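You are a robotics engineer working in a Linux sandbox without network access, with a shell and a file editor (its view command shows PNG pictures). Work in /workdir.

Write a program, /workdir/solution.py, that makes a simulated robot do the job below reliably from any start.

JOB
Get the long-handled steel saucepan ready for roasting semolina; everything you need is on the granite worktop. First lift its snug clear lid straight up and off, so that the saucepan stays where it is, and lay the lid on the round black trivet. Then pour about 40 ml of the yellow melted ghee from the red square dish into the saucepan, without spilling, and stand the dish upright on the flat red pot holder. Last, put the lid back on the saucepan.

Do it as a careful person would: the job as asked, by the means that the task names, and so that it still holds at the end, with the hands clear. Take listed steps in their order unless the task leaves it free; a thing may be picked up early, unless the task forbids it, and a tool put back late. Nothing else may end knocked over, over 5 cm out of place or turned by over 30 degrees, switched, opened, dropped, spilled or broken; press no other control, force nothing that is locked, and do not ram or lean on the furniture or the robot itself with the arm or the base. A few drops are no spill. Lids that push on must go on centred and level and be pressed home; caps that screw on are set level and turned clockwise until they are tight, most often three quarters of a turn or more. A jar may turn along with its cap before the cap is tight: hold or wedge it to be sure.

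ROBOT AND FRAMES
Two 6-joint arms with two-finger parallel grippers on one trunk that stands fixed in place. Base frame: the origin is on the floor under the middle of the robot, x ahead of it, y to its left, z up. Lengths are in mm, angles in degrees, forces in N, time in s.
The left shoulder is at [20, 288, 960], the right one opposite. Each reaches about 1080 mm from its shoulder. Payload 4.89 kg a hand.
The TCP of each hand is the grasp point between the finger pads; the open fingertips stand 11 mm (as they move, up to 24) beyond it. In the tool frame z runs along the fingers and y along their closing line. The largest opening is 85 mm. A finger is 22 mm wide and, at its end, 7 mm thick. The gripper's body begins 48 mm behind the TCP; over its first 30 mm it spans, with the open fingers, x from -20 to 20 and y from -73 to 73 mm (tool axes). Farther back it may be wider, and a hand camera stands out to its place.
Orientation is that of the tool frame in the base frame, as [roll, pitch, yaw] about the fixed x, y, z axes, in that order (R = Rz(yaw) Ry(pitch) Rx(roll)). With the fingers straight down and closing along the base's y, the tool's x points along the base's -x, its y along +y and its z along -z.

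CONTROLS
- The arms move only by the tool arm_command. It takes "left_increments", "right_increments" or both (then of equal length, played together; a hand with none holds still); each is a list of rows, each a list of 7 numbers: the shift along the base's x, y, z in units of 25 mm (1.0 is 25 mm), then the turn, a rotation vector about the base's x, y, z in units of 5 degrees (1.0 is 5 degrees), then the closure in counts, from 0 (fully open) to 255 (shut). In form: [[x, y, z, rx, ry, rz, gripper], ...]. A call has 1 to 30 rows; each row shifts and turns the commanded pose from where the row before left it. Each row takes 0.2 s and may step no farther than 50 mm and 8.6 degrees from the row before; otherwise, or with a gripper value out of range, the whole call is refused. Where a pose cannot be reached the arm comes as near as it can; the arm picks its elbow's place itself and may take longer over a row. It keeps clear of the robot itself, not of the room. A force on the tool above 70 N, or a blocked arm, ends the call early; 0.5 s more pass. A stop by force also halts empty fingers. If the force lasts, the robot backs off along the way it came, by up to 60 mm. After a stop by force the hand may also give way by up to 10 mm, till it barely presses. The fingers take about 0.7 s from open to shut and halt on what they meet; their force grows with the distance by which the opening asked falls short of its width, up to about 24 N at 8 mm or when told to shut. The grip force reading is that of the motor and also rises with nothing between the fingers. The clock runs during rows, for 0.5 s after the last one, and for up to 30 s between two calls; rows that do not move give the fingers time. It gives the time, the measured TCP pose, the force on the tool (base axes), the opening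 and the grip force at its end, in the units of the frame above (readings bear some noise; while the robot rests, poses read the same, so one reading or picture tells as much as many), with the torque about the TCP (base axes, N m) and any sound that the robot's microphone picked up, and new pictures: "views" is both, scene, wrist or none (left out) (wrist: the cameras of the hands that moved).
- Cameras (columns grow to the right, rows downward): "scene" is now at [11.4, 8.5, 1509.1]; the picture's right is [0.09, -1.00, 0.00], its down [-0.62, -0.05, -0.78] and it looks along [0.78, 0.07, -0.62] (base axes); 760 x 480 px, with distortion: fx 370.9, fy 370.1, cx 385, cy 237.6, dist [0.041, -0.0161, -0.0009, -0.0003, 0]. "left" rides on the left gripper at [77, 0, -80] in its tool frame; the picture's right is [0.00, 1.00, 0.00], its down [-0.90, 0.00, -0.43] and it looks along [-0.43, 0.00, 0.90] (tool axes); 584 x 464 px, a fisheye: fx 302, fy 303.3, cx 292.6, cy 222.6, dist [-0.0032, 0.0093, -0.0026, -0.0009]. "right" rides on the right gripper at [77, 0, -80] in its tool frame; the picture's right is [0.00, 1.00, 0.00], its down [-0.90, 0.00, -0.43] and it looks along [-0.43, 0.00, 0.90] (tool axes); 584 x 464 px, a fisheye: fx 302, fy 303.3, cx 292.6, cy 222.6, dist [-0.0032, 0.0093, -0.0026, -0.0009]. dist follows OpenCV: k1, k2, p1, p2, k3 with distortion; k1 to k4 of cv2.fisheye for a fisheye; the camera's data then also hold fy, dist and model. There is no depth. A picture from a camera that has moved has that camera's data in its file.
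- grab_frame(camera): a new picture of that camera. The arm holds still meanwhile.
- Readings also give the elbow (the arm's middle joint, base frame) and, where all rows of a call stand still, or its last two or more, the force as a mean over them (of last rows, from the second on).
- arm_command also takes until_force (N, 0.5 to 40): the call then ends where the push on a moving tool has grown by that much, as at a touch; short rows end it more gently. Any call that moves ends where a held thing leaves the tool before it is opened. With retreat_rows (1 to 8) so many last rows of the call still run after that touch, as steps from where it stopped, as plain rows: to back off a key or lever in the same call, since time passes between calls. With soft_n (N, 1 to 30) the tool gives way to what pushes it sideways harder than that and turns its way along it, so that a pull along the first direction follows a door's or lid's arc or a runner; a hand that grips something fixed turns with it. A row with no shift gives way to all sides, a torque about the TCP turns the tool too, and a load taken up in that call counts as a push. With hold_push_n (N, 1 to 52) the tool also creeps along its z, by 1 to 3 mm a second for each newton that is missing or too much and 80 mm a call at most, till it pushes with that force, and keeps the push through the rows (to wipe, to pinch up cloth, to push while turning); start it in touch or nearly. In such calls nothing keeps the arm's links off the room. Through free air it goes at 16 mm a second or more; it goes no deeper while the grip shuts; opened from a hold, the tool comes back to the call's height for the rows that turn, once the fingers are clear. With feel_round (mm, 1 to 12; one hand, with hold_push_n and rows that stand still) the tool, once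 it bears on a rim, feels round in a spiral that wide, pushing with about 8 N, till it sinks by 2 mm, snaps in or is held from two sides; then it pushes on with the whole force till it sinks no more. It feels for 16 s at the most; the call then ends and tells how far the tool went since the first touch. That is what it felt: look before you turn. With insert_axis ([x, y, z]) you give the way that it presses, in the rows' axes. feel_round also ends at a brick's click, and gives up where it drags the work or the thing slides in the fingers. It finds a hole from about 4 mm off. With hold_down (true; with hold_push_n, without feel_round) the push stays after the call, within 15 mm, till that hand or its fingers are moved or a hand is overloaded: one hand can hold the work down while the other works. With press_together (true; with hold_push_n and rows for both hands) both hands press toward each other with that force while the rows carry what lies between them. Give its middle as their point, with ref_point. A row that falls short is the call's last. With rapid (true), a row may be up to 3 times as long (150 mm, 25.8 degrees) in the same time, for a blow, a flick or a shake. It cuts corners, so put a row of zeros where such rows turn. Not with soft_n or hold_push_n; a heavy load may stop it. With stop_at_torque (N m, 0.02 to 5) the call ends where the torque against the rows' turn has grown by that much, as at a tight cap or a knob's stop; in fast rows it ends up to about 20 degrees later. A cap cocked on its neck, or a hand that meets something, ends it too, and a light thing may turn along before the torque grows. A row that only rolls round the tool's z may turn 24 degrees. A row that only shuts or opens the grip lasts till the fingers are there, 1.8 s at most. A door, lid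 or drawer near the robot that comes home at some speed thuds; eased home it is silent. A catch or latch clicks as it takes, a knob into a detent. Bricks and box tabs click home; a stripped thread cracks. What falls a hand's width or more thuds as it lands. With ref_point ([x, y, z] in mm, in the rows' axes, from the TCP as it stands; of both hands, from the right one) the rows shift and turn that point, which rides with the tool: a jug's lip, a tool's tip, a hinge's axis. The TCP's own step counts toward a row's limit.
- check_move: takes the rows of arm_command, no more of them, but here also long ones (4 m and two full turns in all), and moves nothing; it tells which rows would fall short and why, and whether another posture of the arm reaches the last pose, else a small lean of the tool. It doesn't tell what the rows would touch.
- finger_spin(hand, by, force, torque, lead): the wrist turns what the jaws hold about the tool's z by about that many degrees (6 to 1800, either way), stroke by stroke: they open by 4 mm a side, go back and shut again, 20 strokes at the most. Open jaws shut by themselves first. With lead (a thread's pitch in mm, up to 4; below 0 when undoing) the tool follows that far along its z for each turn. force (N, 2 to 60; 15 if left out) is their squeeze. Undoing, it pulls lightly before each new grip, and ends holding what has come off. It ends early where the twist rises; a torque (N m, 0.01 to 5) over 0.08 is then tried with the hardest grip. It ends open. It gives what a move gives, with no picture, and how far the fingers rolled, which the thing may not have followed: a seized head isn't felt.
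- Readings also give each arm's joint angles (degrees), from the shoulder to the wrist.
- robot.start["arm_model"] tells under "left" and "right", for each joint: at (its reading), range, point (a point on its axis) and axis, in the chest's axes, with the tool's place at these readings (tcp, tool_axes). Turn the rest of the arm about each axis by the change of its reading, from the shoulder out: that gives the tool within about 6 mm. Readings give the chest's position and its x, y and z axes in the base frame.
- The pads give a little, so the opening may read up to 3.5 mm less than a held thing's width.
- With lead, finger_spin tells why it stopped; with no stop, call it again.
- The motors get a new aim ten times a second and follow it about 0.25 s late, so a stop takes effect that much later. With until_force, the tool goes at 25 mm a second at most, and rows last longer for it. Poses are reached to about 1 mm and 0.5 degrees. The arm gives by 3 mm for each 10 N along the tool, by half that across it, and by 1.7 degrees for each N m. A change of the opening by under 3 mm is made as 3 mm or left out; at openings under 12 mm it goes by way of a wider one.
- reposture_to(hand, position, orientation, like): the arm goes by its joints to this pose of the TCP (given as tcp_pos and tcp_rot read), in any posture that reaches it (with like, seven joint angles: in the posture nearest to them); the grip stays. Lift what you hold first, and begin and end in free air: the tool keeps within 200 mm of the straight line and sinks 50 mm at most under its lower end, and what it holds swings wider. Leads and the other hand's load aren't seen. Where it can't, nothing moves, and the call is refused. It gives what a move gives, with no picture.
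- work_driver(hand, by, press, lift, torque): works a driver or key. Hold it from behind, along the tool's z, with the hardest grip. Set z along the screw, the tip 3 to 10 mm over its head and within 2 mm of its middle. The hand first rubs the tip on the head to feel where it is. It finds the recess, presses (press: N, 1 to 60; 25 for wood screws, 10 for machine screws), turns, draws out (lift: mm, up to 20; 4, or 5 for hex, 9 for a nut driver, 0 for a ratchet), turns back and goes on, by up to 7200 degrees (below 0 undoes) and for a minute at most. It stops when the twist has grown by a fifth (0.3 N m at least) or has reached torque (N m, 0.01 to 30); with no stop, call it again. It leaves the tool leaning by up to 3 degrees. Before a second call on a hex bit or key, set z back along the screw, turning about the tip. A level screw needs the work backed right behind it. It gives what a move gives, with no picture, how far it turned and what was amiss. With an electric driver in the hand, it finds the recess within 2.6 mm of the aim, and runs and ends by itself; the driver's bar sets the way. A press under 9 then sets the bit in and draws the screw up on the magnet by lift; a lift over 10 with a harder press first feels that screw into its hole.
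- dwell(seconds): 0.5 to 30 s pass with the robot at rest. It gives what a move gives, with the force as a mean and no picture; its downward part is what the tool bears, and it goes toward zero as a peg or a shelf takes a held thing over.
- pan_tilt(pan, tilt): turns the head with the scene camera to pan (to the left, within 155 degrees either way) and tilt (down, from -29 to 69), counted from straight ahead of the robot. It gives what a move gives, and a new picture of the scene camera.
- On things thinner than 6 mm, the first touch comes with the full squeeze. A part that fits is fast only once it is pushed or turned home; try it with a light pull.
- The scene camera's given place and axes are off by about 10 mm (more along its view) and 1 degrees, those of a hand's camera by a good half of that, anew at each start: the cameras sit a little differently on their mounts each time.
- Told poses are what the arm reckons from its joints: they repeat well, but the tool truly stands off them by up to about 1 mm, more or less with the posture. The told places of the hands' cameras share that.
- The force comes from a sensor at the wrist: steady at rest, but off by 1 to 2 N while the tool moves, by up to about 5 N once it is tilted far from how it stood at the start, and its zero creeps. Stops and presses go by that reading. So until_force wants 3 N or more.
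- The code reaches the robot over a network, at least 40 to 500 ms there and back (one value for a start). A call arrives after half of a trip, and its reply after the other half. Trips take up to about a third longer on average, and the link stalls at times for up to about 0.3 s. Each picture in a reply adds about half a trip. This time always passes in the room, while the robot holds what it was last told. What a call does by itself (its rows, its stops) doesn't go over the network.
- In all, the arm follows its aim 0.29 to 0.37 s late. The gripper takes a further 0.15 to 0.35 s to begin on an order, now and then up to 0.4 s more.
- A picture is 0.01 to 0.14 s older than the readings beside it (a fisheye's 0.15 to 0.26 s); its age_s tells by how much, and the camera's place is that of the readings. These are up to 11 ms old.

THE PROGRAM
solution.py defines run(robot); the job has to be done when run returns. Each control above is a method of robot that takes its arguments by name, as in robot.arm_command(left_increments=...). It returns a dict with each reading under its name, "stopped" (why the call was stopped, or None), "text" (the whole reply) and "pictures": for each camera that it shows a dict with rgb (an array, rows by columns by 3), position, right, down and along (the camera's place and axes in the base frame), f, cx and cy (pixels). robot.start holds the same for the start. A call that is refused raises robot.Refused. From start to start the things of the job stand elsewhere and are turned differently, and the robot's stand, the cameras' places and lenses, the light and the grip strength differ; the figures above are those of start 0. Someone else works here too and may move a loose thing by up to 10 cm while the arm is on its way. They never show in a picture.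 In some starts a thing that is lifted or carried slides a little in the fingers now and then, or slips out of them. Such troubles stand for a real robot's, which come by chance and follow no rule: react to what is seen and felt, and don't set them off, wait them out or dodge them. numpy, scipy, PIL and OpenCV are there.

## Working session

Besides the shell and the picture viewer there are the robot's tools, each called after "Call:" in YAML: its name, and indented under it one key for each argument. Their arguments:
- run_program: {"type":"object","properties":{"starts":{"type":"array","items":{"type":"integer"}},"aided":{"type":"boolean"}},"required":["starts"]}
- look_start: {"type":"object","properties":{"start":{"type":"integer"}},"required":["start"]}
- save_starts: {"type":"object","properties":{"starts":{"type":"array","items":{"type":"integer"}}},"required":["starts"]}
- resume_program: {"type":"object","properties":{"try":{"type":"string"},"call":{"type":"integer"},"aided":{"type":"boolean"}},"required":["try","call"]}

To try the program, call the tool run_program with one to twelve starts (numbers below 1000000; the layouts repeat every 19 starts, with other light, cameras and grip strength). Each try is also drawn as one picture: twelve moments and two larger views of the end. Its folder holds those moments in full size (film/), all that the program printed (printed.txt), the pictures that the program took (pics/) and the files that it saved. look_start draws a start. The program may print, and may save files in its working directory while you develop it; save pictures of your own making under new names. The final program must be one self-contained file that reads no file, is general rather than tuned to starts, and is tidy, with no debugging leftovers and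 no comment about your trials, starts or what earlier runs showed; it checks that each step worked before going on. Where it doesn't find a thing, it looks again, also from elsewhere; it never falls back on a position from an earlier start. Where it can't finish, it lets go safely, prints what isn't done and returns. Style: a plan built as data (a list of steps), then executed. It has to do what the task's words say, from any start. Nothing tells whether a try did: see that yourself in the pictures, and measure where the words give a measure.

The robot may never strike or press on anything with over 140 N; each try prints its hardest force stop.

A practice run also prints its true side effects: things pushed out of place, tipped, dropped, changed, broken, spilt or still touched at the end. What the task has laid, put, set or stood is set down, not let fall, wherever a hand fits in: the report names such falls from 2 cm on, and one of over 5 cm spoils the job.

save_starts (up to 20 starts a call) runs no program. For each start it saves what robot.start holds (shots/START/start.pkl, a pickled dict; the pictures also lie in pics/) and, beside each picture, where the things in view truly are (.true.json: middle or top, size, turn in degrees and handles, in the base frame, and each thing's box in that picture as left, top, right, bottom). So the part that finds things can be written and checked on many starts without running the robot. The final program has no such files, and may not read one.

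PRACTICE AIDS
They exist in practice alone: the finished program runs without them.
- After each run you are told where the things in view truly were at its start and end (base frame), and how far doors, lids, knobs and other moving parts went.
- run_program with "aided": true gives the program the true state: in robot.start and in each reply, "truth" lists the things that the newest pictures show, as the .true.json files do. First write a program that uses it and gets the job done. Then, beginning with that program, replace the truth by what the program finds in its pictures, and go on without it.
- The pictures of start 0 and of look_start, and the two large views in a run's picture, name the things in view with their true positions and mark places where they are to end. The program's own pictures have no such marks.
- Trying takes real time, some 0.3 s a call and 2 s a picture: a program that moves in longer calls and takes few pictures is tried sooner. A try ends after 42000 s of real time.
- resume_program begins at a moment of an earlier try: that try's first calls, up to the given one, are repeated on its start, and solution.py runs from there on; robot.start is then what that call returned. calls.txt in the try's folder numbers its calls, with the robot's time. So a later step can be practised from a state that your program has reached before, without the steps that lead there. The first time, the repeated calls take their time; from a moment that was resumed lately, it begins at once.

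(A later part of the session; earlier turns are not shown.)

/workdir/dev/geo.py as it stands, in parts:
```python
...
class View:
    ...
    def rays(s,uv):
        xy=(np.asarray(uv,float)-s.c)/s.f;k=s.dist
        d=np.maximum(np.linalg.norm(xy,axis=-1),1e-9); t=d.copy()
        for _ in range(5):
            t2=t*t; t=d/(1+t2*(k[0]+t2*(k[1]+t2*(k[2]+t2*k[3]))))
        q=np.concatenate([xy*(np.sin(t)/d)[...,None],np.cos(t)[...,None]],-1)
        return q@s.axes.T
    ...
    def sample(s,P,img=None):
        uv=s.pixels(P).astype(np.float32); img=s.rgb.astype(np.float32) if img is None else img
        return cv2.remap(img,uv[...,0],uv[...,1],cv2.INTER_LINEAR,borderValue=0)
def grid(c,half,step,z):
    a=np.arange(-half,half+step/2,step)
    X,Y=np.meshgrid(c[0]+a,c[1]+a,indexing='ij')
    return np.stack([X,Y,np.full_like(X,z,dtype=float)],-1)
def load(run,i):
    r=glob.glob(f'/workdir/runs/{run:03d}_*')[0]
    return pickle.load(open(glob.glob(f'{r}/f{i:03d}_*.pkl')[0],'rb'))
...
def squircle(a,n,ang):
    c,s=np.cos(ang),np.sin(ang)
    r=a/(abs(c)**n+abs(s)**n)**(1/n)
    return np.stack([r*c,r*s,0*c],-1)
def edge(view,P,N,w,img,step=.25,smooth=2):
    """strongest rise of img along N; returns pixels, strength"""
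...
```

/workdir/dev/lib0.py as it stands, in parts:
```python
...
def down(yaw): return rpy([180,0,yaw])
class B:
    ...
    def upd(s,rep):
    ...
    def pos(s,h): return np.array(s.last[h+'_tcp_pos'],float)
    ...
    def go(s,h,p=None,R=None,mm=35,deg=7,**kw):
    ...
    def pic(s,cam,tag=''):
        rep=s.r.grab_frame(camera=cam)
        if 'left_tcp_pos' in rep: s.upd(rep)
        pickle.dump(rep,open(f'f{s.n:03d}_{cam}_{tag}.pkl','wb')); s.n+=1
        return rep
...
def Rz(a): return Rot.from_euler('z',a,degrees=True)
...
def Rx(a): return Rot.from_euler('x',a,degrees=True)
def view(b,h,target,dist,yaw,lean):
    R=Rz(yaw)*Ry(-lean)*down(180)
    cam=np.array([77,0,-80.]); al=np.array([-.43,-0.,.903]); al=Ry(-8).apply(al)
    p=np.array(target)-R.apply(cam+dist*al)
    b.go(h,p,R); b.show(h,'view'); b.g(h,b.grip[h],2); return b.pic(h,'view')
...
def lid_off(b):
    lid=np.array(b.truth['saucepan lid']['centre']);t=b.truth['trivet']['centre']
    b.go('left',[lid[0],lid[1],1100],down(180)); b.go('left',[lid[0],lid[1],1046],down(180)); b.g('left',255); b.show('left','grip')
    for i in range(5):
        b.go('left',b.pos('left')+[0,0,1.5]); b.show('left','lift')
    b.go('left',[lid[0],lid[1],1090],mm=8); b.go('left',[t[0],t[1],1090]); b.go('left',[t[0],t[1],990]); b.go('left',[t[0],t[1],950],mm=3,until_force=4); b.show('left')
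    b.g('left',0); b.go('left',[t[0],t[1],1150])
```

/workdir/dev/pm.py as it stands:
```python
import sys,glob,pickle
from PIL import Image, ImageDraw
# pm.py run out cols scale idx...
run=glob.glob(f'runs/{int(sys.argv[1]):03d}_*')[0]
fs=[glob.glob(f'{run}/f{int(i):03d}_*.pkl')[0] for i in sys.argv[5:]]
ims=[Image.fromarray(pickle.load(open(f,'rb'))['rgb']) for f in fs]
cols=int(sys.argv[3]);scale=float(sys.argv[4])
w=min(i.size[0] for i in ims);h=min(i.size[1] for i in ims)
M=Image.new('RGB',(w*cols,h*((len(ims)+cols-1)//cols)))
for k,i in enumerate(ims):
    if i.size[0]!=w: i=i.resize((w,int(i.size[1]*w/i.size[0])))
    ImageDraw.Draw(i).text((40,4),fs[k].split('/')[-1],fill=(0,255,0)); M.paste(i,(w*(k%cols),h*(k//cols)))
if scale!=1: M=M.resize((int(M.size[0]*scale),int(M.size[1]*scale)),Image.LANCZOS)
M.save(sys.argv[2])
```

View /workdir/v.png

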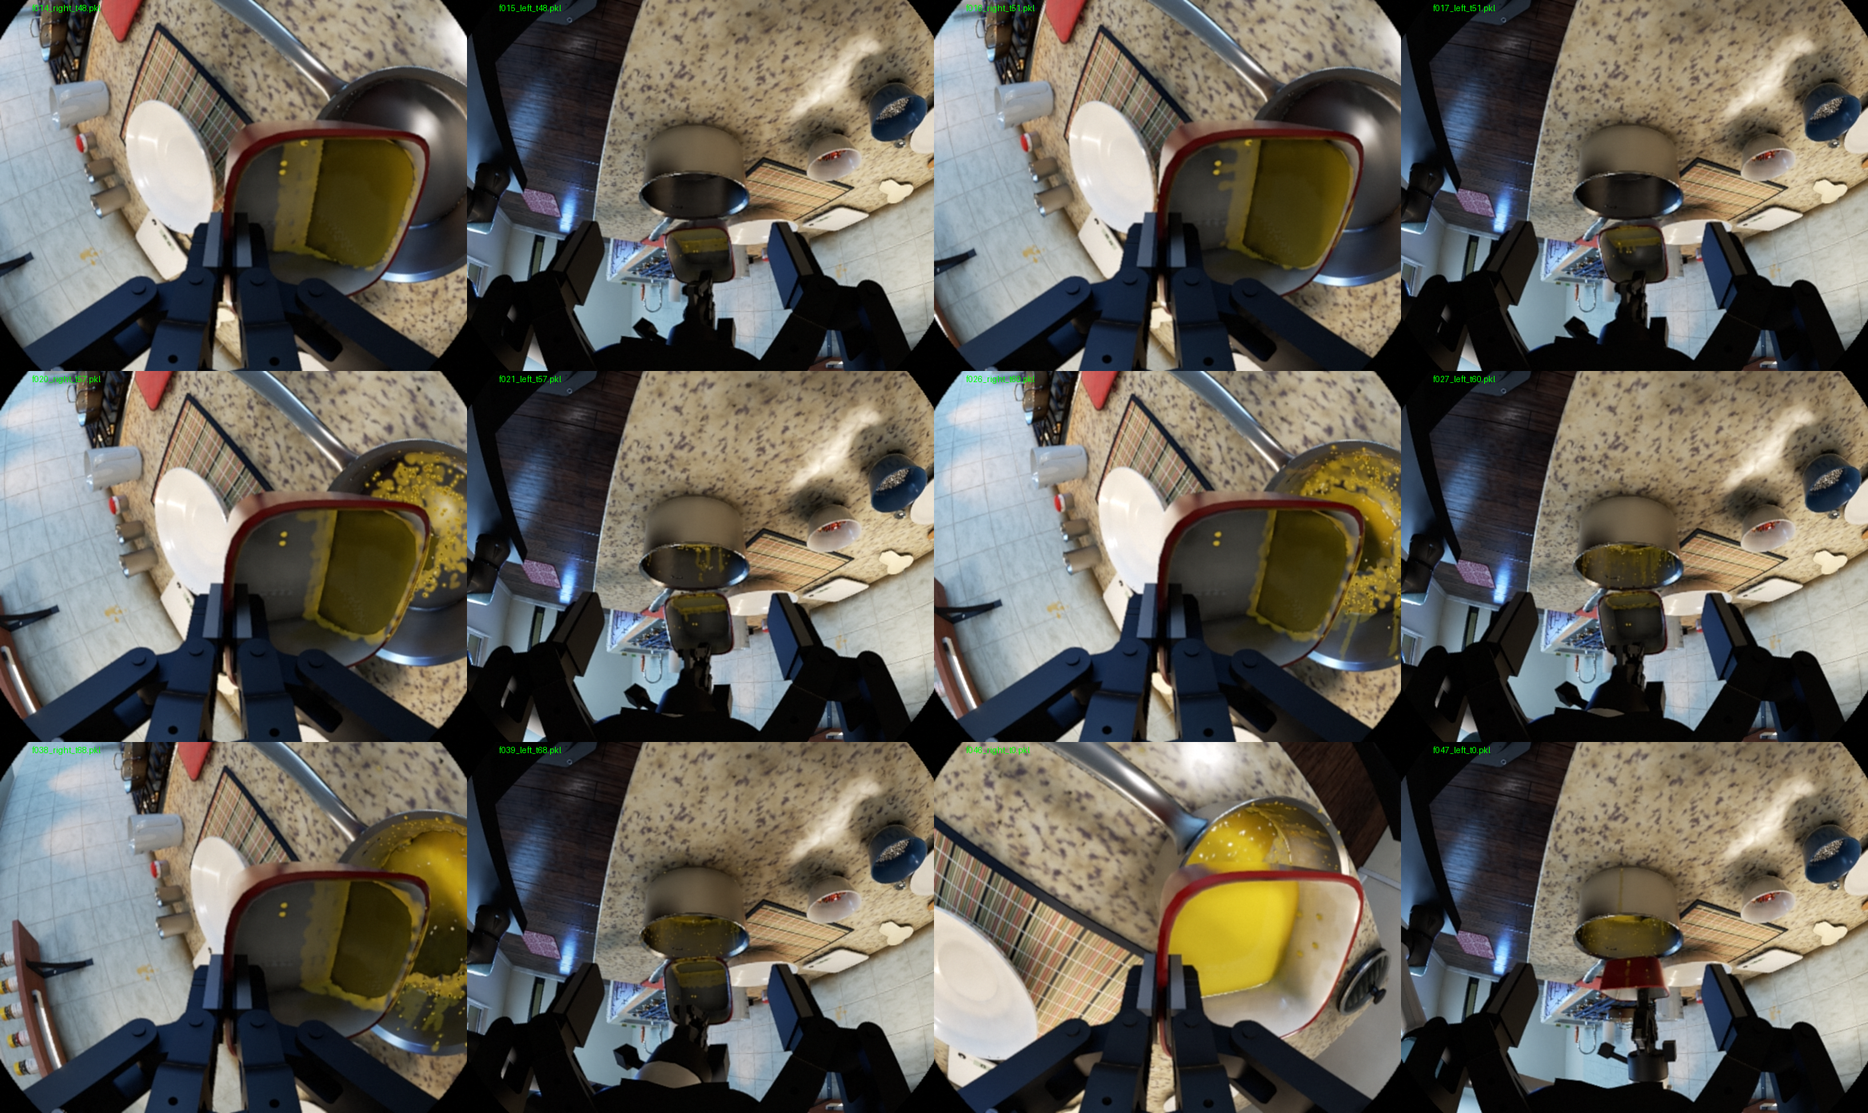

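```bash
cd /workdir; python3 - <<'E'
import sys; sys.path.insert(0,'/workdir/dev')
from geo import *
out=[]
for i in (6,10,18,26,32,46,58,60):
    im=load(5,i)['rgb'][90:400,260:584].astype(np.float32); im=(255*(im/255)**.7).astype(np.uint8)
    out.append(cv2.resize(im,None,fx=1.4,fy=1.4,interpolation=cv2.INTER_CUBIC))
cv2.imwrite('v.png',np.vstack([np.hstack(out[:4]),np.hstack(out[4:])])[...,::-1])
for i in (52,54,58): p=load(5,i); print(p['state']['right_joint angles'],p['state']['right_tcp_pos'],p['state']['stopped'])
print([t for t in load(5,46)['truth']])
E
python3 dev/pm.py 5 v2.png 2 1 61 62
```

```text
[46.7, 48.7, 0.0, 43.3, 75.6, 158.0, 17.7] [662.1, 86.3, 1111.8] None
[46.8, 48.8, 0.0, 43.3, 74.9, 158.6, 18.6] [661.1, 87.1, 1111.3] None
[42.3, 45.1, 0.0, 46.2, 88.8, 135.6, 3.4] [667.0, 79.9, 1077.6] None
[{'name': 'saucepan lid', 'centre': [581.0, 545.0, 947.0], 'size': [180.0, 180.0, 58.0], 'yaw': -90.0, 'tilt': 0, 'foot_top_z': [918.0, 976.0], 'handles': [[581.0, 545.0, 970.0]]}, {'name': 'trivet', 'centre': [582.0, 545.0, 909.0], 'size': [180.0, 180.0, 18.0], 'yaw': 79.0, 'tilt': 0, 'foot_top_z': [900.0, 918.0]}, {'name': 'red square dish', 'centre': [682.0, 61.0, 1038.0], 'size': [108.0, 108.0, 53.0], 'yaw': -140.0, 'tilt': 1, 'foot_top_z': [1011.0, 1066.0]}, {'name': 'saucepan', 'centre': [650.0, 17.0, 949.0], 'size': [344.0, 178.0, 97.0], 'yaw': -90.0, 'tilt': 0, 'foot_top_z': [900.0, 997.0], 'handles': [[650.0, -93.0, 985.0]]}, {'name': 'pot holder', 'centre': [792.0, -469.0, 906.0], 'size': [182.0, 201.0, 12.0], 'yaw': -7.0, 'tilt': 0, 'foot_top_z': [900.0, 912.0]}, {'name': 'wide white bowl', 'centre': [935.0, -100.0, 932.0], 'size': [236.0, 232.0, 61.0], 'yaw': -90.0, 'tilt': 0, 'foot_top_z': [902.0, 963.0]}, {'name': 'bamboo placemat', 'centre': [935.0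, -80.0, 901.0], 'corners': [[1100.0, -306.0, 902.0], [1088.0, 154.0, 902.0], [769.0, 147.0, 902.0], [781.0, -313.0, 902.0]], 'top_z': 902.0, 'own_corners': [[769.0, 147.0, 902.0], [781.0, -313.0, 902.0], [1100.0, -306.0, 902.0], [1088.0, 154.0, 902.0]], 'lies_open': 1.0}, {'name': 'small white bowl', 'centre': [850.0, 240.0, 926.0], 'size': [104.0, 101.0, 53.0], 'yaw': -90.0, 'tilt': 0, 'foot_top_z': [900.0, 953.0]}, {'name': 'small blue bowl', 'centre': [850.0, 380.0, 926.0], 'size': [104.0, 101.0, 53.0], 'yaw': -90.0, 'tilt': 0, 'foot_top_z': [900.0, 953.0]}, {'name': 'top baking unit drawer', 'centre': [737.0, -260.0, 779.0], 'handles': [[492.0, -260.0, 797.0]], 'moves': 'slides', 'axis': [-1.0, 0.0, 0.0], 'now': 0.0, 'shut_open': [0.0, 475.0]}, {'name': 'teaspoon', 'centre': [950.0, 335.0, 907.0], 'size': [140.0, 29.0, 14.0], 'yaw': 2.0, 'tilt': 0, 'foot_top_z': [900.0, 914.0], 'handles': [[931.0, 334.0, 907.0]]}]
```

View /workdir/v.png

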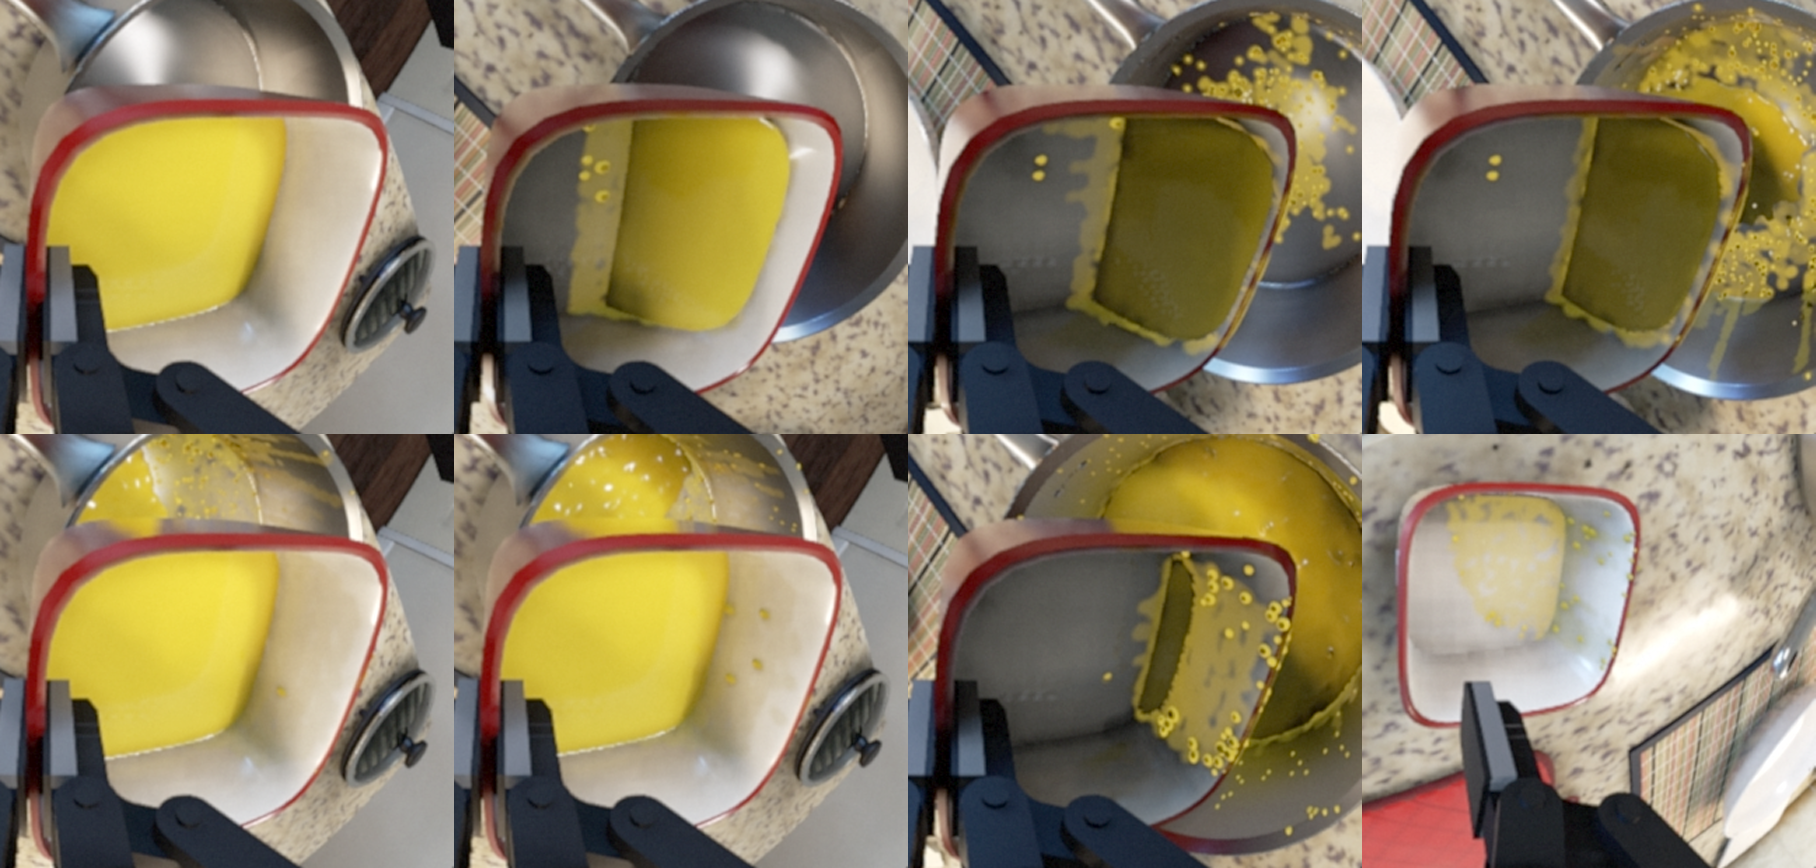

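```bash
cd /workdir; cat >> dev/geo.py <<'E'
from math import gamma
A0,SLOPE,NEXP,FLOOR=50.2,.194,4.85,-47.
def norm_sq(q): return (abs(q[...,0])**NEXP+abs(q[...,1])**NEXP)**(1/NEXP)
def rpy(a): return Rot.from_euler('xyz', a, degrees=True)
def fit_rim6(v,o,R,ws=(4,2,1.5),free=6):
    ang=np.radians(np.arange(0,360,2.)); c=v.rgb.astype(np.float32)
    red=(c[...,0]-c[...,1])/(c[...,0]+c[...,1]+20)
    for w in ws:
        P=R.apply(squircle(A0,NEXP,ang))+o; N=R.apply(squircle(1,2,ang))
        uv,g,t=edge(v,P,N,w,red); uv=uv[g>.06]; d=v.rays(uv)
        def res(x):
            Rr=R*Rot.from_rotvec(x[3:],degrees=True); oo=Rr.inv().apply(v.pos-o-x[:3]); dd=Rr.inv().apply(d)
            return norm_sq(oo-dd*(oo[2]/dd[:,2])[:,None])-A0
        r=least_squares(res,np.zeros(6),loss='cauchy',f_scale=.3); o=o+r.x[:3]; R=R*Rot.from_rotvec(r.x[3:],degrees=True)
    return o,R,len(uv),np.median(abs(r.fun))
def cast(v,uv,o,R,floor=FLOOR):
    oo=R.inv().apply(v.pos-o); dd=R.inv().apply(v.rays(uv))
    lo=-oo[2]/dd[:,2]; hi=(floor-oo[2])/dd[:,2]
    inside=norm_sq(oo+dd*lo[:,None])<A0-1
    for _ in range(20):
        m=(lo+hi)/2; q=oo+dd*m[:,None]; ins=norm_sq(q)<A0+SLOPE*q[:,2]; lo=np.where(ins,m,lo); hi=np.where(ins,hi,m)
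    return q,inside
_g=np.stack(np.meshgrid(np.arange(-50,50.1,1),np.arange(-50,50.1,1),indexing='ij'),-1).reshape(-1,2)
def volume(up,h,floor=FLOOR):
    bot=np.maximum(floor,(norm_sq(_g)-A0)/SLOPE); top=np.minimum((h-_g@up[:2])/up[2],0)
    return np.maximum(top-bot,0).sum()/1000
E
cat > t.py <<'E'
import sys,time; sys.path.insert(0,'dev')
from geo import *
import matplotlib; matplotlib.use('Agg'); import matplotlib.pyplot as plt
np.set_printoptions(suppress=True,linewidth=150,precision=2)
mL,mR=pickle.load(open('m0.pkl','rb'))
Rg=rpy([11,0,0])*rpy([180,0,180]); pg=np.array([0,-52,0.])
ids=[3,6,8,10,12,14,16,18,20,22,24,26,28,30,32,34,36,38,40,42,44,46,48,50]
fig,ax=plt.subplots(4,6,figsize=(20,12))
for k,i in enumerate(ids):
    p=load(5,i); v=View(p,mR); st=p['state']
    Rt=rpy(st['right_tcp_rot']); R=Rt*Rg.inv(); o=np.array(st['right_tcp_pos'])-R.apply(pg)
    o2,R2,n,e=fit_rim6(v,o,R)
    up=R2.inv().apply([0,0,1])
    c=cv2.GaussianBlur(v.rgb.astype(np.float32),(0,0),.7); y=(c[...,1]-c[...,2])/(c[...,1]+c[...,2]+5)
    uv=np.argwhere(np.ones(y.shape,bool))[:,::-1]; uv=uv[(uv[:,0]>280)&(uv[:,1]>140)&(uv[:,1]<380)]
    q,ins=cast(v,uv,o2,R2); h=q@up; yy=y[uv[:,1],uv[:,0]]
    fl=q[:,2]<FLOOR+.2
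    a=ax.flat[k]; a.plot(h[ins&fl],yy[ins&fl],'b,'); a.plot(h[ins&~fl],yy[ins&~fl],'r,'); a.grid(); a.set_xlim(-60,-15); a.set_title(f'{i} tilt {np.degrees(np.arccos(up[2])):.1f}')
    print(i,R.inv().apply(o2-o),(R.inv()*R2).as_rotvec(degrees=True),n,round(e,2),'tilt',np.degrees(np.arccos(up[2])).round(1),[t['tilt'] for t in p['truth'] if 'dish' in t['name']], 'lip',(squircle(A0,NEXP,np.linspace(0,6.28,200))@up).min().round(1))
plt.tight_layout(); plt.savefig('v.png',dpi=90)
E
python3 t.py
```

```text
Traceback (most recent call last):
  File "/workdir/t.py", line 3, in <module>
    import matplotlib; matplotlib.use('Agg'); import matplotlib.pyplot as plt
    ^^^^^^^^^^^^^^^^^
ModuleNotFoundError: No module named 'matplotlib'
```

View /workdir/v.png

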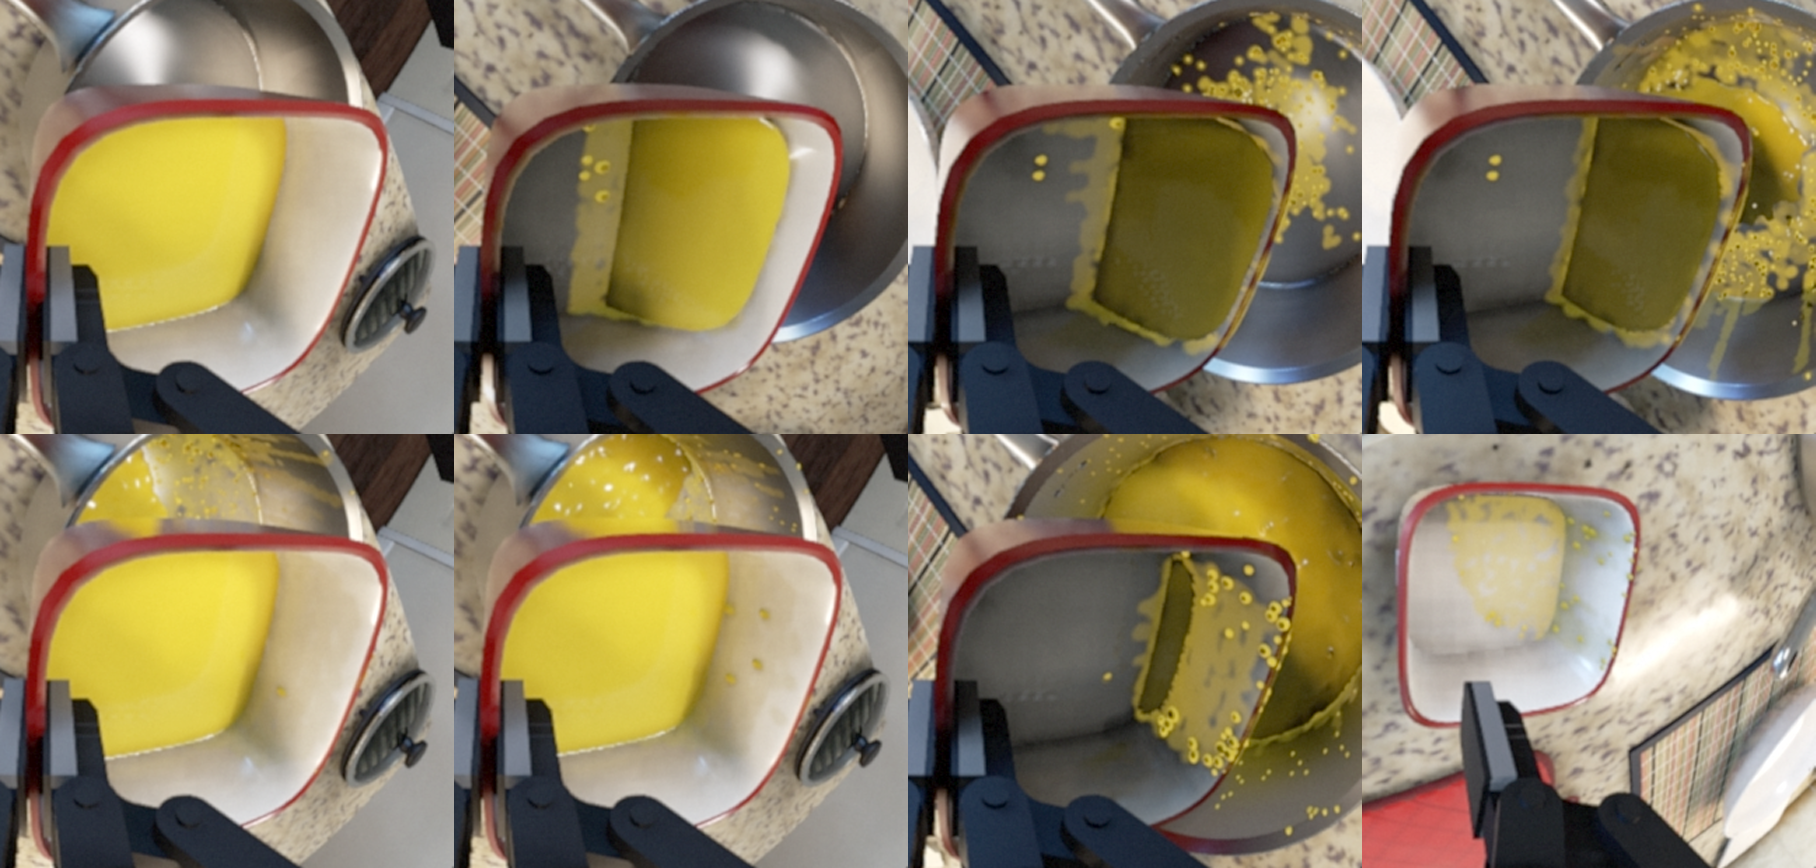

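```bash
cd /workdir; python3 - <<'E'
s=open('t.py').read()
s=s.replace("import matplotlib; matplotlib.use('Agg'); import matplotlib.pyplot as plt\n","")
s=s.replace("fig,ax=plt.subplots(4,6,figsize=(20,12))","M=np.full((4*200,6*280,3),255,np.uint8)")
s=s.replace("""    a=ax.flat[k]; a.plot(h[ins&fl],yy[ins&fl],'b,'); a.plot(h[ins&~fl],yy[ins&~fl],'r,'); a.grid(); a.set_xlim(-60,-15); a.set_title(f'{i} tilt {np.degrees(np.arccos(up[2])):.1f}')
""","""    a=M[200*(k//6):200*(k//6+1),280*(k%6):280*(k%6+1)]
    for g in range(0,280,40): a[:,g]=200; cv2.putText(a,str(g//8-60),(g,195),0,.3,(0,0,0))
    for m,col in((ins&fl,(255,0,0)),(ins&~fl,(0,0,255))):
        X=((h[m]+60)*8).astype(int);Y=(170-yy[m]*170).astype(int); ok=(X>=0)&(X<280)&(Y>=0)&(Y<200); a[Y[ok],X[ok]]=col
    cv2.putText(a,f'{i} {np.degrees(np.arccos(up[2])):.1f}',(200,15),0,.45,(0,0,0))
""").replace("plt.tight_layout(); plt.savefig('v.png',dpi=90)","cv2.imwrite('v.png',M)")
open('t.py','w').write(s)
E
python3 t.py
```

```text
3 [-2.13 -1.42  2.8 ] [0.01 0.16 0.52] 127 0.1 tilt 0.1 [1] lip -0.1
6 [-1.35 -0.79  1.18] [1.41 0.05 0.68] 140 0.17 tilt 1.5 [1] lip -1.4
8 [-1.69 -0.17  2.07] [ 0.27 -0.17  0.28] 134 0.1 tilt 19.8 [19] lip -17.0
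10 [-1.54 -0.56  2.35] [ 0.53 -0.12  0.49] 133 0.09 tilt 34.5 [34] lip -28.4
12 [-1.38 -0.37  2.57] [ 0.73 -0.15  0.59] 141 0.14 tilt 44.3 [44] lip -35.0
14 [-1.02 -0.59  2.06] [ 0.87 -0.17  0.49] 139 0.17 tilt 47.2 [47] lip -36.9
16 [-1.32 -0.47  2.11] [ 0.59 -0.32  0.65] 141 0.25 tilt 50.2 [50] lip -38.7
18 [-1.03 -0.31  2.3 ] [ 0.64 -0.41  0.9 ] 124 0.2 tilt 53.6 [53] lip -40.5
20 [-1.24 -0.17  1.89] [ 1.13 -0.56  0.93] 111 0.17 tilt 55.8 [56] lip -41.6
22 [-1.13  0.15  2.  ] [ 0.69 -0.59  0.95] 115 0.21 tilt 56.2 [56] lip -41.8
24 [-1.22 -0.4   2.12] [ 0.83 -0.49  0.98] 116 0.16 tilt 59.3 [59] lip -43.3
26 [-1.2  -0.3   2.02] [ 1.03 -0.39  0.88] 125 0.19 tilt 59.1 [59] lip -43.2
28 [-1.51 -0.48  2.14] [ 0.63 -0.25  0.45] 135 0.18 tilt 44.4 [44] lip -35.1
30 [-1.5  -0.16  1.85] [ 0.29 -0.2   0.34] 131 0.13 tilt 19.8 [19] lip -17.1
32 [-1.62 -0.93  1.84] [1.02 0.05 0.64] 140 0.2 tilt 1.1 [1] lip -1.1
34 [-0.98 -0.59  2.02] [ 0.99 -0.34  0.76] 141 0.18 tilt 59.0 [59] lip -43.2
36 [-1.27 -0.78  2.46] [ 0.64 -0.38  0.84] 123 0.15 tilt 63.1 [63] lip -44.8
38 [-1.42 -0.72  2.52] [ 0.68 -0.36  0.8 ] 116 0.11 tilt 67.5 [67] lip -46.5
40 [-0.99 -0.15  2.63] [ 1.55 -2.17  1.29] 104 0.12 tilt 66.7 [67] lip -46.1
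42 [-1.33 -0.55  2.34] [ 0.45 -0.24  0.42] 138 0.18 tilt 44.5 [44] lip -35.2
44 [-1.41 -0.27  2.07] [ 0.3  -0.21  0.43] 133 0.11 tilt 19.8 [19] lip -17.1
46 [-1.75 -0.78  1.91] [0.9  0.11 0.64] 141 0.18 tilt 1.0 [1] lip -1.0
48 [-0.89  0.02  3.27] [ 1.35 -2.57  1.04] 102 0.13 tilt 70.6 [71] lip -47.4
50 [-0.83 -0.17  2.83] [ 1.41 -1.75  0.87] 102 0.16 tilt 74.5 [75] lip -48.4
```

View /workdir/v.png

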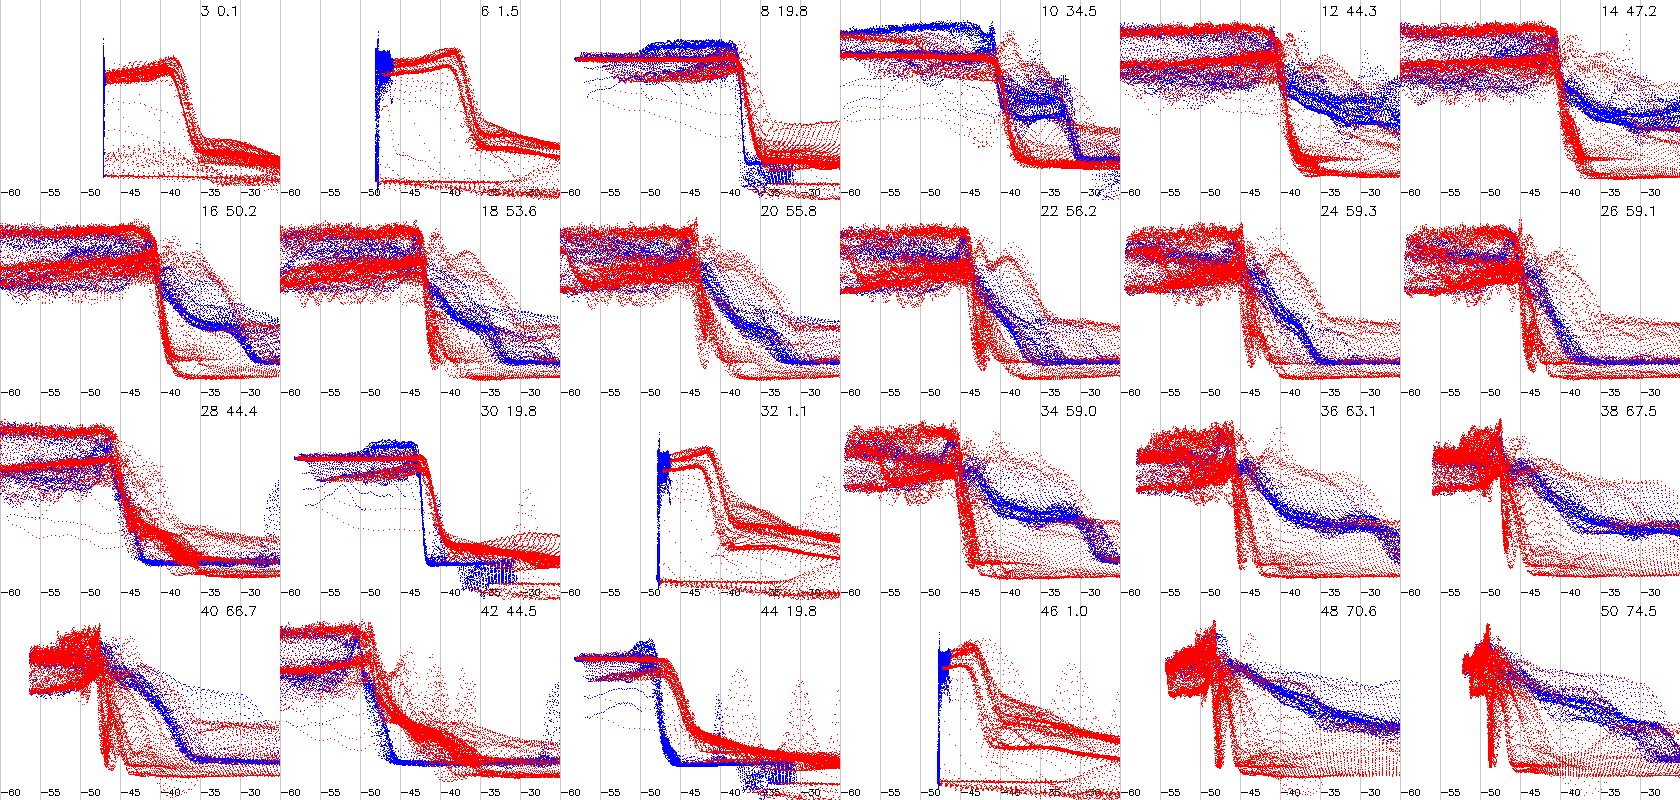

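```bash
cd /workdir; cat > t2.py <<'E'
import sys; sys.path.insert(0,'dev')
from geo import *
for fl in (-46,-47,-48,-49):
    print('floor',fl)
    for row in ([(0,-36.5),(19.8,-36.8),(34.5,-39.3),(44.3,-39.4),(47.2,-39.7),(50.2,-40.3)],[(53.6,-41.7),(56,-43)],[(59.1,-44.7),(44.4,-44.8),(19.8,-41.5),(0,-40.3)],[(63.1,-45.8)],[(67.5,-47.2),(44.5,-48.5),(19.8,-45.5),(0,-42.3)]):
        print('  ',[(t,round(float(volume(np.array([0,-np.sin(np.radians(t)),np.cos(np.radians(t))]),h,fl)),1)) for t,h in row])
# floor of the emptied dish
mL,mR=pickle.load(open('m0.pkl','rb'))
out=[]
for i in (61,62,63):
    v=View(load(5,i),mR); o,R,n,e=fit_rim6(v,np.array([576,-386,951.65]),rpy([0,0,-23])); print(o,R.as_euler('xyz',degrees=True),n,e)
    G=grid((0,0),55,.22,-48.); P=R.apply(G.reshape(-1,3)).reshape(G.shape)+o
    im=v.sample(P); im=np.clip((im-100)*2,0,255).astype(np.uint8).copy()
    for a in (-40,40,0):
        k=int(round((a+55)/.22)); im[k,::6]=(0,255,0); im[::6,k]=(0,255,0)
    out.append(im)
cv2.imwrite('v.png',np.hstack(out)[...,::-1])
E
python3 t2.py
```

```text
floor -46
   [(0, 64.1), (19.8, 56.2), (34.5, 46.3), (44.3, 47.3), (47.2, 46.2), (50.2, 43.6)]
   [(53.6, 37.4), (56, 31.7)]
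   [(59.1, 24.4), (44.4, 26.0), (19.8, 32.5), (0, 37.8)]
   [(63.1, 19.1)]
   [(67.5, 12.4), (44.5, 15.2), (19.8, 17.5), (0, 24.3)]
floor -47
   [(0, 70.6), (19.8, 61.1), (34.5, 49.4), (44.3, 49.8), (47.2, 48.5), (50.2, 45.7)]
   [(53.6, 39.1), (56, 33.2)]
   [(59.1, 25.6), (44.4, 27.9), (19.8, 36.3), (0, 44.3)]
   [(63.1, 20.1)]
   [(67.5, 13.1), (44.5, 16.7), (19.8, 20.3), (0, 30.7)]
floor -48
   [(0, 76.9), (19.8, 66.2), (34.5, 52.6), (44.3, 52.3), (47.2, 50.8), (50.2, 47.8)]
   [(53.6, 40.9), (56, 34.8)]
   [(59.1, 26.9), (44.4, 29.8), (19.8, 40.2), (0, 50.6)]
   [(63.1, 21.0)]
   [(67.5, 13.7), (44.5, 18.1), (19.8, 23.3), (0, 37.1)]
floor -49
   [(0, 83.2), (19.8, 71.5), (34.5, 55.8), (44.3, 54.9), (47.2, 53.2), (50.2, 50.0)]
   [(53.6, 42.8), (56, 36.3)]
   [(59.1, 28.1), (44.4, 31.7), (19.8, 44.3), (0, 56.9)]
   [(63.1, 22.0)]
   [(67.5, 14.3), (44.5, 19.7), (19.8, 26.4), (0, 43.3)]
[ 576.69454122 -385.80057328  952.81562556] [ 1.59381801e-03  5.21291788e-01 -2.29524595e+01] 152 0.06502156082865085
[ 576.38618417 -385.59552171  951.91301841] [  0.1054939   -0.48256377 -22.75769174] 146 0.06035153920437608
[ 576.52146179 -386.0759081   952.58116284] [  0.08390525  -0.12753528 -23.17453463] 130 0.07734620894481381
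```

View /workdir/v.png

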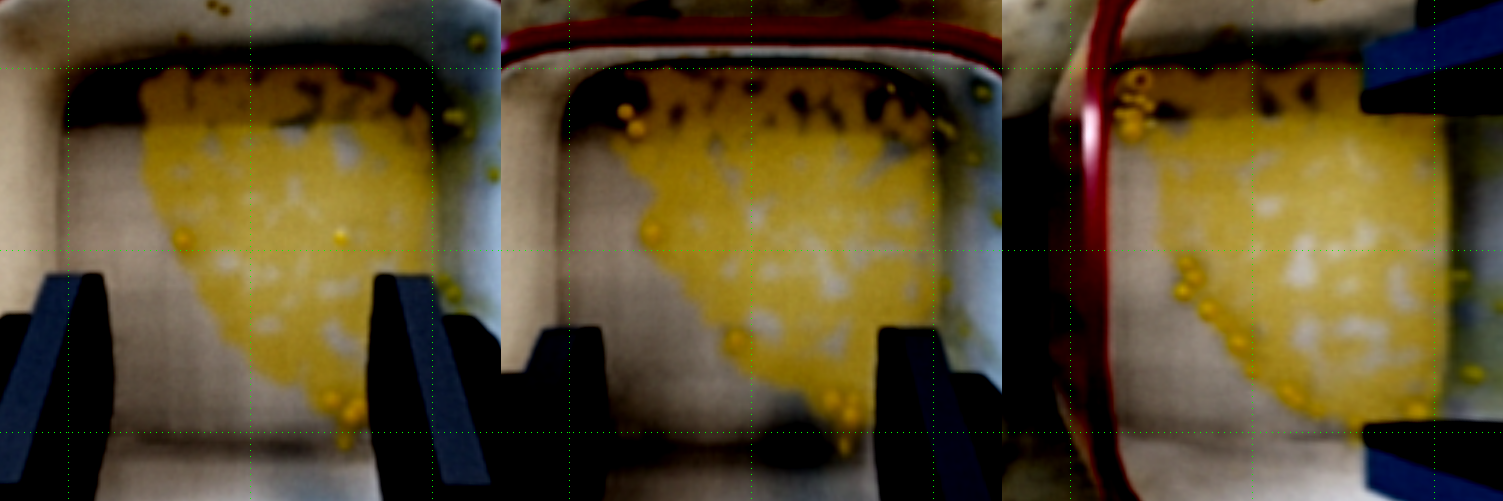

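```bash
cd /workdir; cat > dev/e4.py <<'E'
def run(robot):
    b=B(robot)
    lid=np.array(b.truth['saucepan lid']['centre']); D=b.truth['red square dish']; d=np.array(D['centre']); d[2]=952
    lid_off(b)
    b.go('left',[450,500,1200])
    yaw=(D['yaw']+45)%90-45
    Rg=Rx(11)*down(180); pg=np.array([0,-52,0.])
    def tool(o,Rd): return o+Rd.apply(pg),Rd*Rg
    for y,dist,lean in [(0,330,-20),(70,260,-20),(0,200,10)]:
        view(b,'right',[d[0],d[1],940],dist,y,lean)
    b.g('right',190)
    p,R=tool(d,Rz(yaw))
    b.go('right',p-R.apply([0,0,70]),R); b.pic('right','above')
    b.go('right',p,R,until_force=5)
    def fz():
        b.upd(robot.dwell(seconds=3)); return b.last['right_mean force'][2]
    def cycles(tag,n=4):
        seq=[fz()]
        for i in range(n):
            b.g('right',255); b.go('right',p+[0,0,12],R,mm=4); seq.append(fz())
            if i==n-1: b.pic('right',tag)
            b.go('right',p+[0,0,-.5],R,mm=4); b.g('right',190); seq.append(fz())
        seq=np.array(seq); w=(seq[:-2:2]+seq[2::2])/2-seq[1::2]
        print('CYC',tag,b.last['time_s'],seq,w,w.mean().round(3))
        b.pic('right','rest'+tag)
    cycles('full')
    e=np.array([-1,1,0])/2**.5; lip=e*63; head=0; ax=np.cross([0,0,1],e)
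    def pour(t):
        Rd=Rz(head)*Rot.from_rotvec(ax*t,degrees=True); z=997+12+52*np.cos(np.radians(t))-12*np.sin(np.radians(t))-max(0,t-20)*.8
        return tool(np.array([lid[0],lid[1],max(z,1012)])-Rd.apply(lip),Rd)
    for top in (40,46,52,75):
        b.g('right',255)
        b.go('right',p+[0,0,125],R,mm=12)
        b.go('right',*pour(0),mm=15,deg=3); b.g('right',255,5); b.pic('right','t0')
        t0=0
        for t in [20,30,top,top,top,30,20,0]:
            n=max(1,int(abs(t-t0)/2))
            b.follow('right',[pour(a) for a in np.linspace(t0,t,n+1)[1:]]); t0=t
            b.upd(robot.dwell(seconds=2)); b.pic('right',f't{t}')
            if np.linalg.norm(b.pos('right')-pour(t)[0])>4: print('short',t); return
        b.go('right',p+[0,0,125],R,mm=15,deg=3)
        b.go('right',p+[0,0,10],R,mm=15,deg=3)
        b.go('right',p,R,mm=3); b.g('right',190)
        cycles(f'after{top}')
    b.go('right',p-R.apply([0,0,70]),R)
    view(b,'left',[lid[0],lid[1],1000],250,-20,-10)
E
cat dev/lib0.py dev/e4.py > solution.py
```

```text
(no output)
```

Call:
run_program:
  starts: [7]
  aided: true

```text
start 7: the program ran to its end; ended at 565 s after 299 calls; force stops 0; side effects: none; picture: runs/006_start7/film.png
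truly, at the start (base frame, mm): saucepan lid middle [600.0, 100.0, 1015.0], turned -90.0 degrees; trivet middle [527.0, 371.0, 909.0], turned 98.0 degrees; red square dish middle [553.0, -235.0, 926.0], turned 165.0 degrees; saucepan middle [600.0, 17.0, 949.0], turned -90.0 degrees; pot holder middle [715.0, -438.0, 906.0], turned 97.0 degrees
truly, at the end (base frame, mm): saucepan lid middle [527.0, 371.0, 947.0], turned -90.0 degrees; trivet middle [527.0, 371.0, 909.0], turned 98.0 degrees; red square dish middle [554.0, -234.0, 926.0], turned 165.0 degrees; saucepan middle [600.0, 17.0, 949.0], turned -90.0 degrees; pot holder middle [715.0, -438.0, 906.0], turned 97.0 degrees; top baking unit drawer middle [687.0, -260.0, 779.0], slid to 0.0 (shut 0.0, open 475.0); small white bowl middle [800.0, 240.0, 926.0], turned -90.0 degrees; wide white bowl middle [885.0, -100.0, 932.0], turned -90.0 degrees; small blue bowl middle [800.0, 380.0, 926.0], turned -90.0 degrees; second baking unit drawer middle [687.0, -260.0, 635.0], slid to 0.0 (shut 0.0, open 475.0); simmer burner knob middle [788.0, -631.0, 928.0], turned to 0.0 degrees (shut 0.0, open 170.0); bamboo placemat middle [885.0, -80.0, 901.0], its own corners [[719.0, 147.0, 902.0], [731.0, -313.0, 902.0], [1050.0, -307.0, 902.0], [1038.0, 154.0, 902.0]], 100% lying open
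truly, parts that move: top baking unit drawer slides from 0 (shut) to 475 (open) mm: 0 at the start, 0 to 0 on the way, 0 at the end; second baking unit drawer slides from 0 (shut) to 475 (open) mm: 0 at the start, 0 to 0 on the way, 0 at the end; simmer burner knob turns from 0 (shut) to 170 (open) degrees: 0 at the start, 0 to 0 on the way, 0 at the end
grip t 6.1 [599.4, 99.7, 1045.9] [-180.0, 0.0, 179.9] F [-0.9, 0.5, 0.4] T [-0.3, -0.06, -0.05] w 40.8 33.2 None {}
lift t 7.0 [599.3, 99.7, 1045.9] [-180.0, 0.0, 179.9] F [0.1, 0.4, -2.3] T [-0.05, -0.01, 0.01] w 40.8 31.9 None {}
lift t 7.9 [599.5, 99.7, 1048.1] [-180.0, 0.0, 179.9] F [-0.2, 0.6, -2.5] T [-0.08, -0.03, -0.01] w 40.8 33.2 None {}
lift t 8.8 [599.4, 99.5, 1049.1] [-180.0, 0.0, 179.9] F [0.0, 0.5, -2.6] T [-0.09, 0.0, -0.01] w 40.8 32.7 None {}
lift t 9.7 [599.5, 99.7, 1050.2] [-180.0, 0.0, 179.9] F [0.1, 0.3, -2.7] T [-0.03, 0.01, -0.01] w 40.8 32.6 None {}
lift t 10.6 [599.6, 99.7, 1052.1] [-180.0, 0.0, 179.9] F [0.1, 0.4, -2.8] T [-0.06, 0.01, 0.0] w 40.8 32.9 None {}
 t 18.2 [526.8, 370.6, 978.0] [-180.0, 0.0, 179.9] F [0.0, 0.3, -1.9] T [-0.06, -0.01, 0.03] w 40.8 32.9 stopped in row 7 (left hand): the force on the tool changed by as much as was asked; the commanded pose now lies on the row's line, as far along as the tool got {}
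view t 25.1 [521.4, -234.3, 1160.0] [180.0, -20.1, -179.9] F [0.5, 0.9, 0.4] T [-0.13, 0.05, 0.04] w 85.2 0.1 None {}
view t 29.0 [547.3, -249.5, 1091.6] [179.7, -20.1, -109.9] F [-0.2, 0.9, -0.9] T [-0.16, -0.03, 0.02] w 85.2 0.1 None {}
view t 33.2 [505.8, -235.3, 1019.7] [-179.8, 10.0, 180.0] F [-0.4, -0.3, -1.0] T [0.06, -0.08, 0.01] w 85.2 0.1 None {}
CYC full 97.2 [-0.51 -3.42 -0.36 -3.66 -0.51 -4.19  0.11 -3.87 -0.46] [2.985 3.225 3.99  3.695] 3.474
CYC after40 210.4 [-0.95 -4.17 -0.44 -3.98 -0.82 -4.32 -1.22 -4.52 -0.26] [3.475 3.35  3.3   3.78 ] 3.476
CYC after46 324.3 [-0.09 -3.61 -0.06 -3.82 -0.98 -3.9  -0.46 -3.96 -0.59] [3.535 3.3   3.18  3.435] 3.362
CYC after52 439.7 [-0.24 -3.35 -0.26 -3.64 -0.03 -4.01 -1.32 -3.54 -0.86] [3.1   3.495 3.335 2.45 ] 3.095
CYC after75 559.3 [-0.45 -3.96 -0.78 -3.43 -0.87 -3.48 -0.91 -3.54 -0.66] [3.345 2.605 2.59  2.755] 2.824
view t 563.9 [564.4, 111.6, 1136.9] [179.7, -10.0, 160.5] F [-0.1, 0.7, 0.4] T [-0.09, 0.02, 0.08] w 85.2 0.2 None {}
```

```bash
cd /workdir; ls -la --time-style=full-iso runs/ ; for r in runs/*; do ls -l --time-style=full-iso $r/solution.py $r/printed.txt $r/film.png | awk '{print $7,$9}'; done; ls runs/006_start7/*.pkl | xargs -n1 basename | tr '\n' ' '
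```

```text
total 28
drwxr-xr-x 7 agent agent 4096 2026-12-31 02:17:42.347728195 +0000 .
drwxr-xr-x 7 agent agent 4096 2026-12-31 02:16:08.980524086 +0000 ..
drwxr-xr-x 4 agent agent 4096 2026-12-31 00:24:57.819519043 +0000 002_start0
drwxr-xr-x 4 agent agent 4096 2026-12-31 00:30:19.519528990 +0000 003_start0
drwxr-xr-x 4 agent agent 4096 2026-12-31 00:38:53.819544891 +0000 004_start0
drwxr-xr-x 4 agent agent 4096 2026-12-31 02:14:00.851721346 +0000 005_start0
drwxr-xr-x 4 agent agent 4096 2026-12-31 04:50:21.648011390 +0000 006_start7
00:00:00.000000000 runs/002_start0/film.png
00:24:33.512923614 runs/002_start0/printed.txt
00:23:13.551316179 runs/002_start0/solution.py
00:00:00.000000000 runs/003_start0/film.png
00:30:09.686851208 runs/003_start0/printed.txt
00:27:06.707702458 runs/003_start0/solution.py
00:00:00.000000000 runs/004_start0/film.png
00:38:22.999337276 runs/004_start0/printed.txt
00:33:19.751830136 runs/004_start0/solution.py
00:00:00.000000000 runs/005_start0/film.png
02:07:59.703503251 runs/005_start0/printed.txt
00:39:59.483376093 runs/005_start0/solution.py
00:00:00.000000000 runs/006_start7/film.png
04:45:36.060123885 runs/006_start7/printed.txt
02:17:42.357769136 runs/006_start7/solution.py
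f000_right_view.pkl f001_right_view.pkl f002_right_view.pkl f003_right_above.pkl f004_right_full.pkl f005_right_restfull.pkl f006_right_t0.pkl f007_right_t20.pkl f008_right_t30.pkl f009_right_t40.pkl f010_right_t40.pkl f011_right_t40.pkl f012_right_t30.pkl f013_right_t20.pkl f014_right_t0.pkl f015_right_after40.pkl f016_right_restafter40.pkl f017_right_t0.pkl f018_right_t20.pkl f019_right_t30.pkl f020_right_t46.pkl f021_right_t46.pkl f022_right_t46.pkl f023_right_t30.pkl f024_right_t20.pkl f025_right_t0.pkl f026_right_after46.pkl f027_right_restafter46.pkl f028_right_t0.pkl f029_right_t20.pkl f030_right_t30.pkl f031_right_t52.pkl f032_right_t52.pkl f033_right_t52.pkl f034_right_t30.pkl f035_right_t20.pkl f036_right_t0.pkl f037_right_after52.pkl f038_right_restafter52.pkl f039_right_t0.pkl f040_right_t20.pkl f041_right_t30.pkl f042_right_t75.pkl f043_right_t75.pkl f044_right_t75.pkl f045_right_t30.pkl f046_right_t20.pkl f047_right_t0.pkl f048_right_after75.pkl f049_right_restafter75.pkl f050_left_view.pkl 
```

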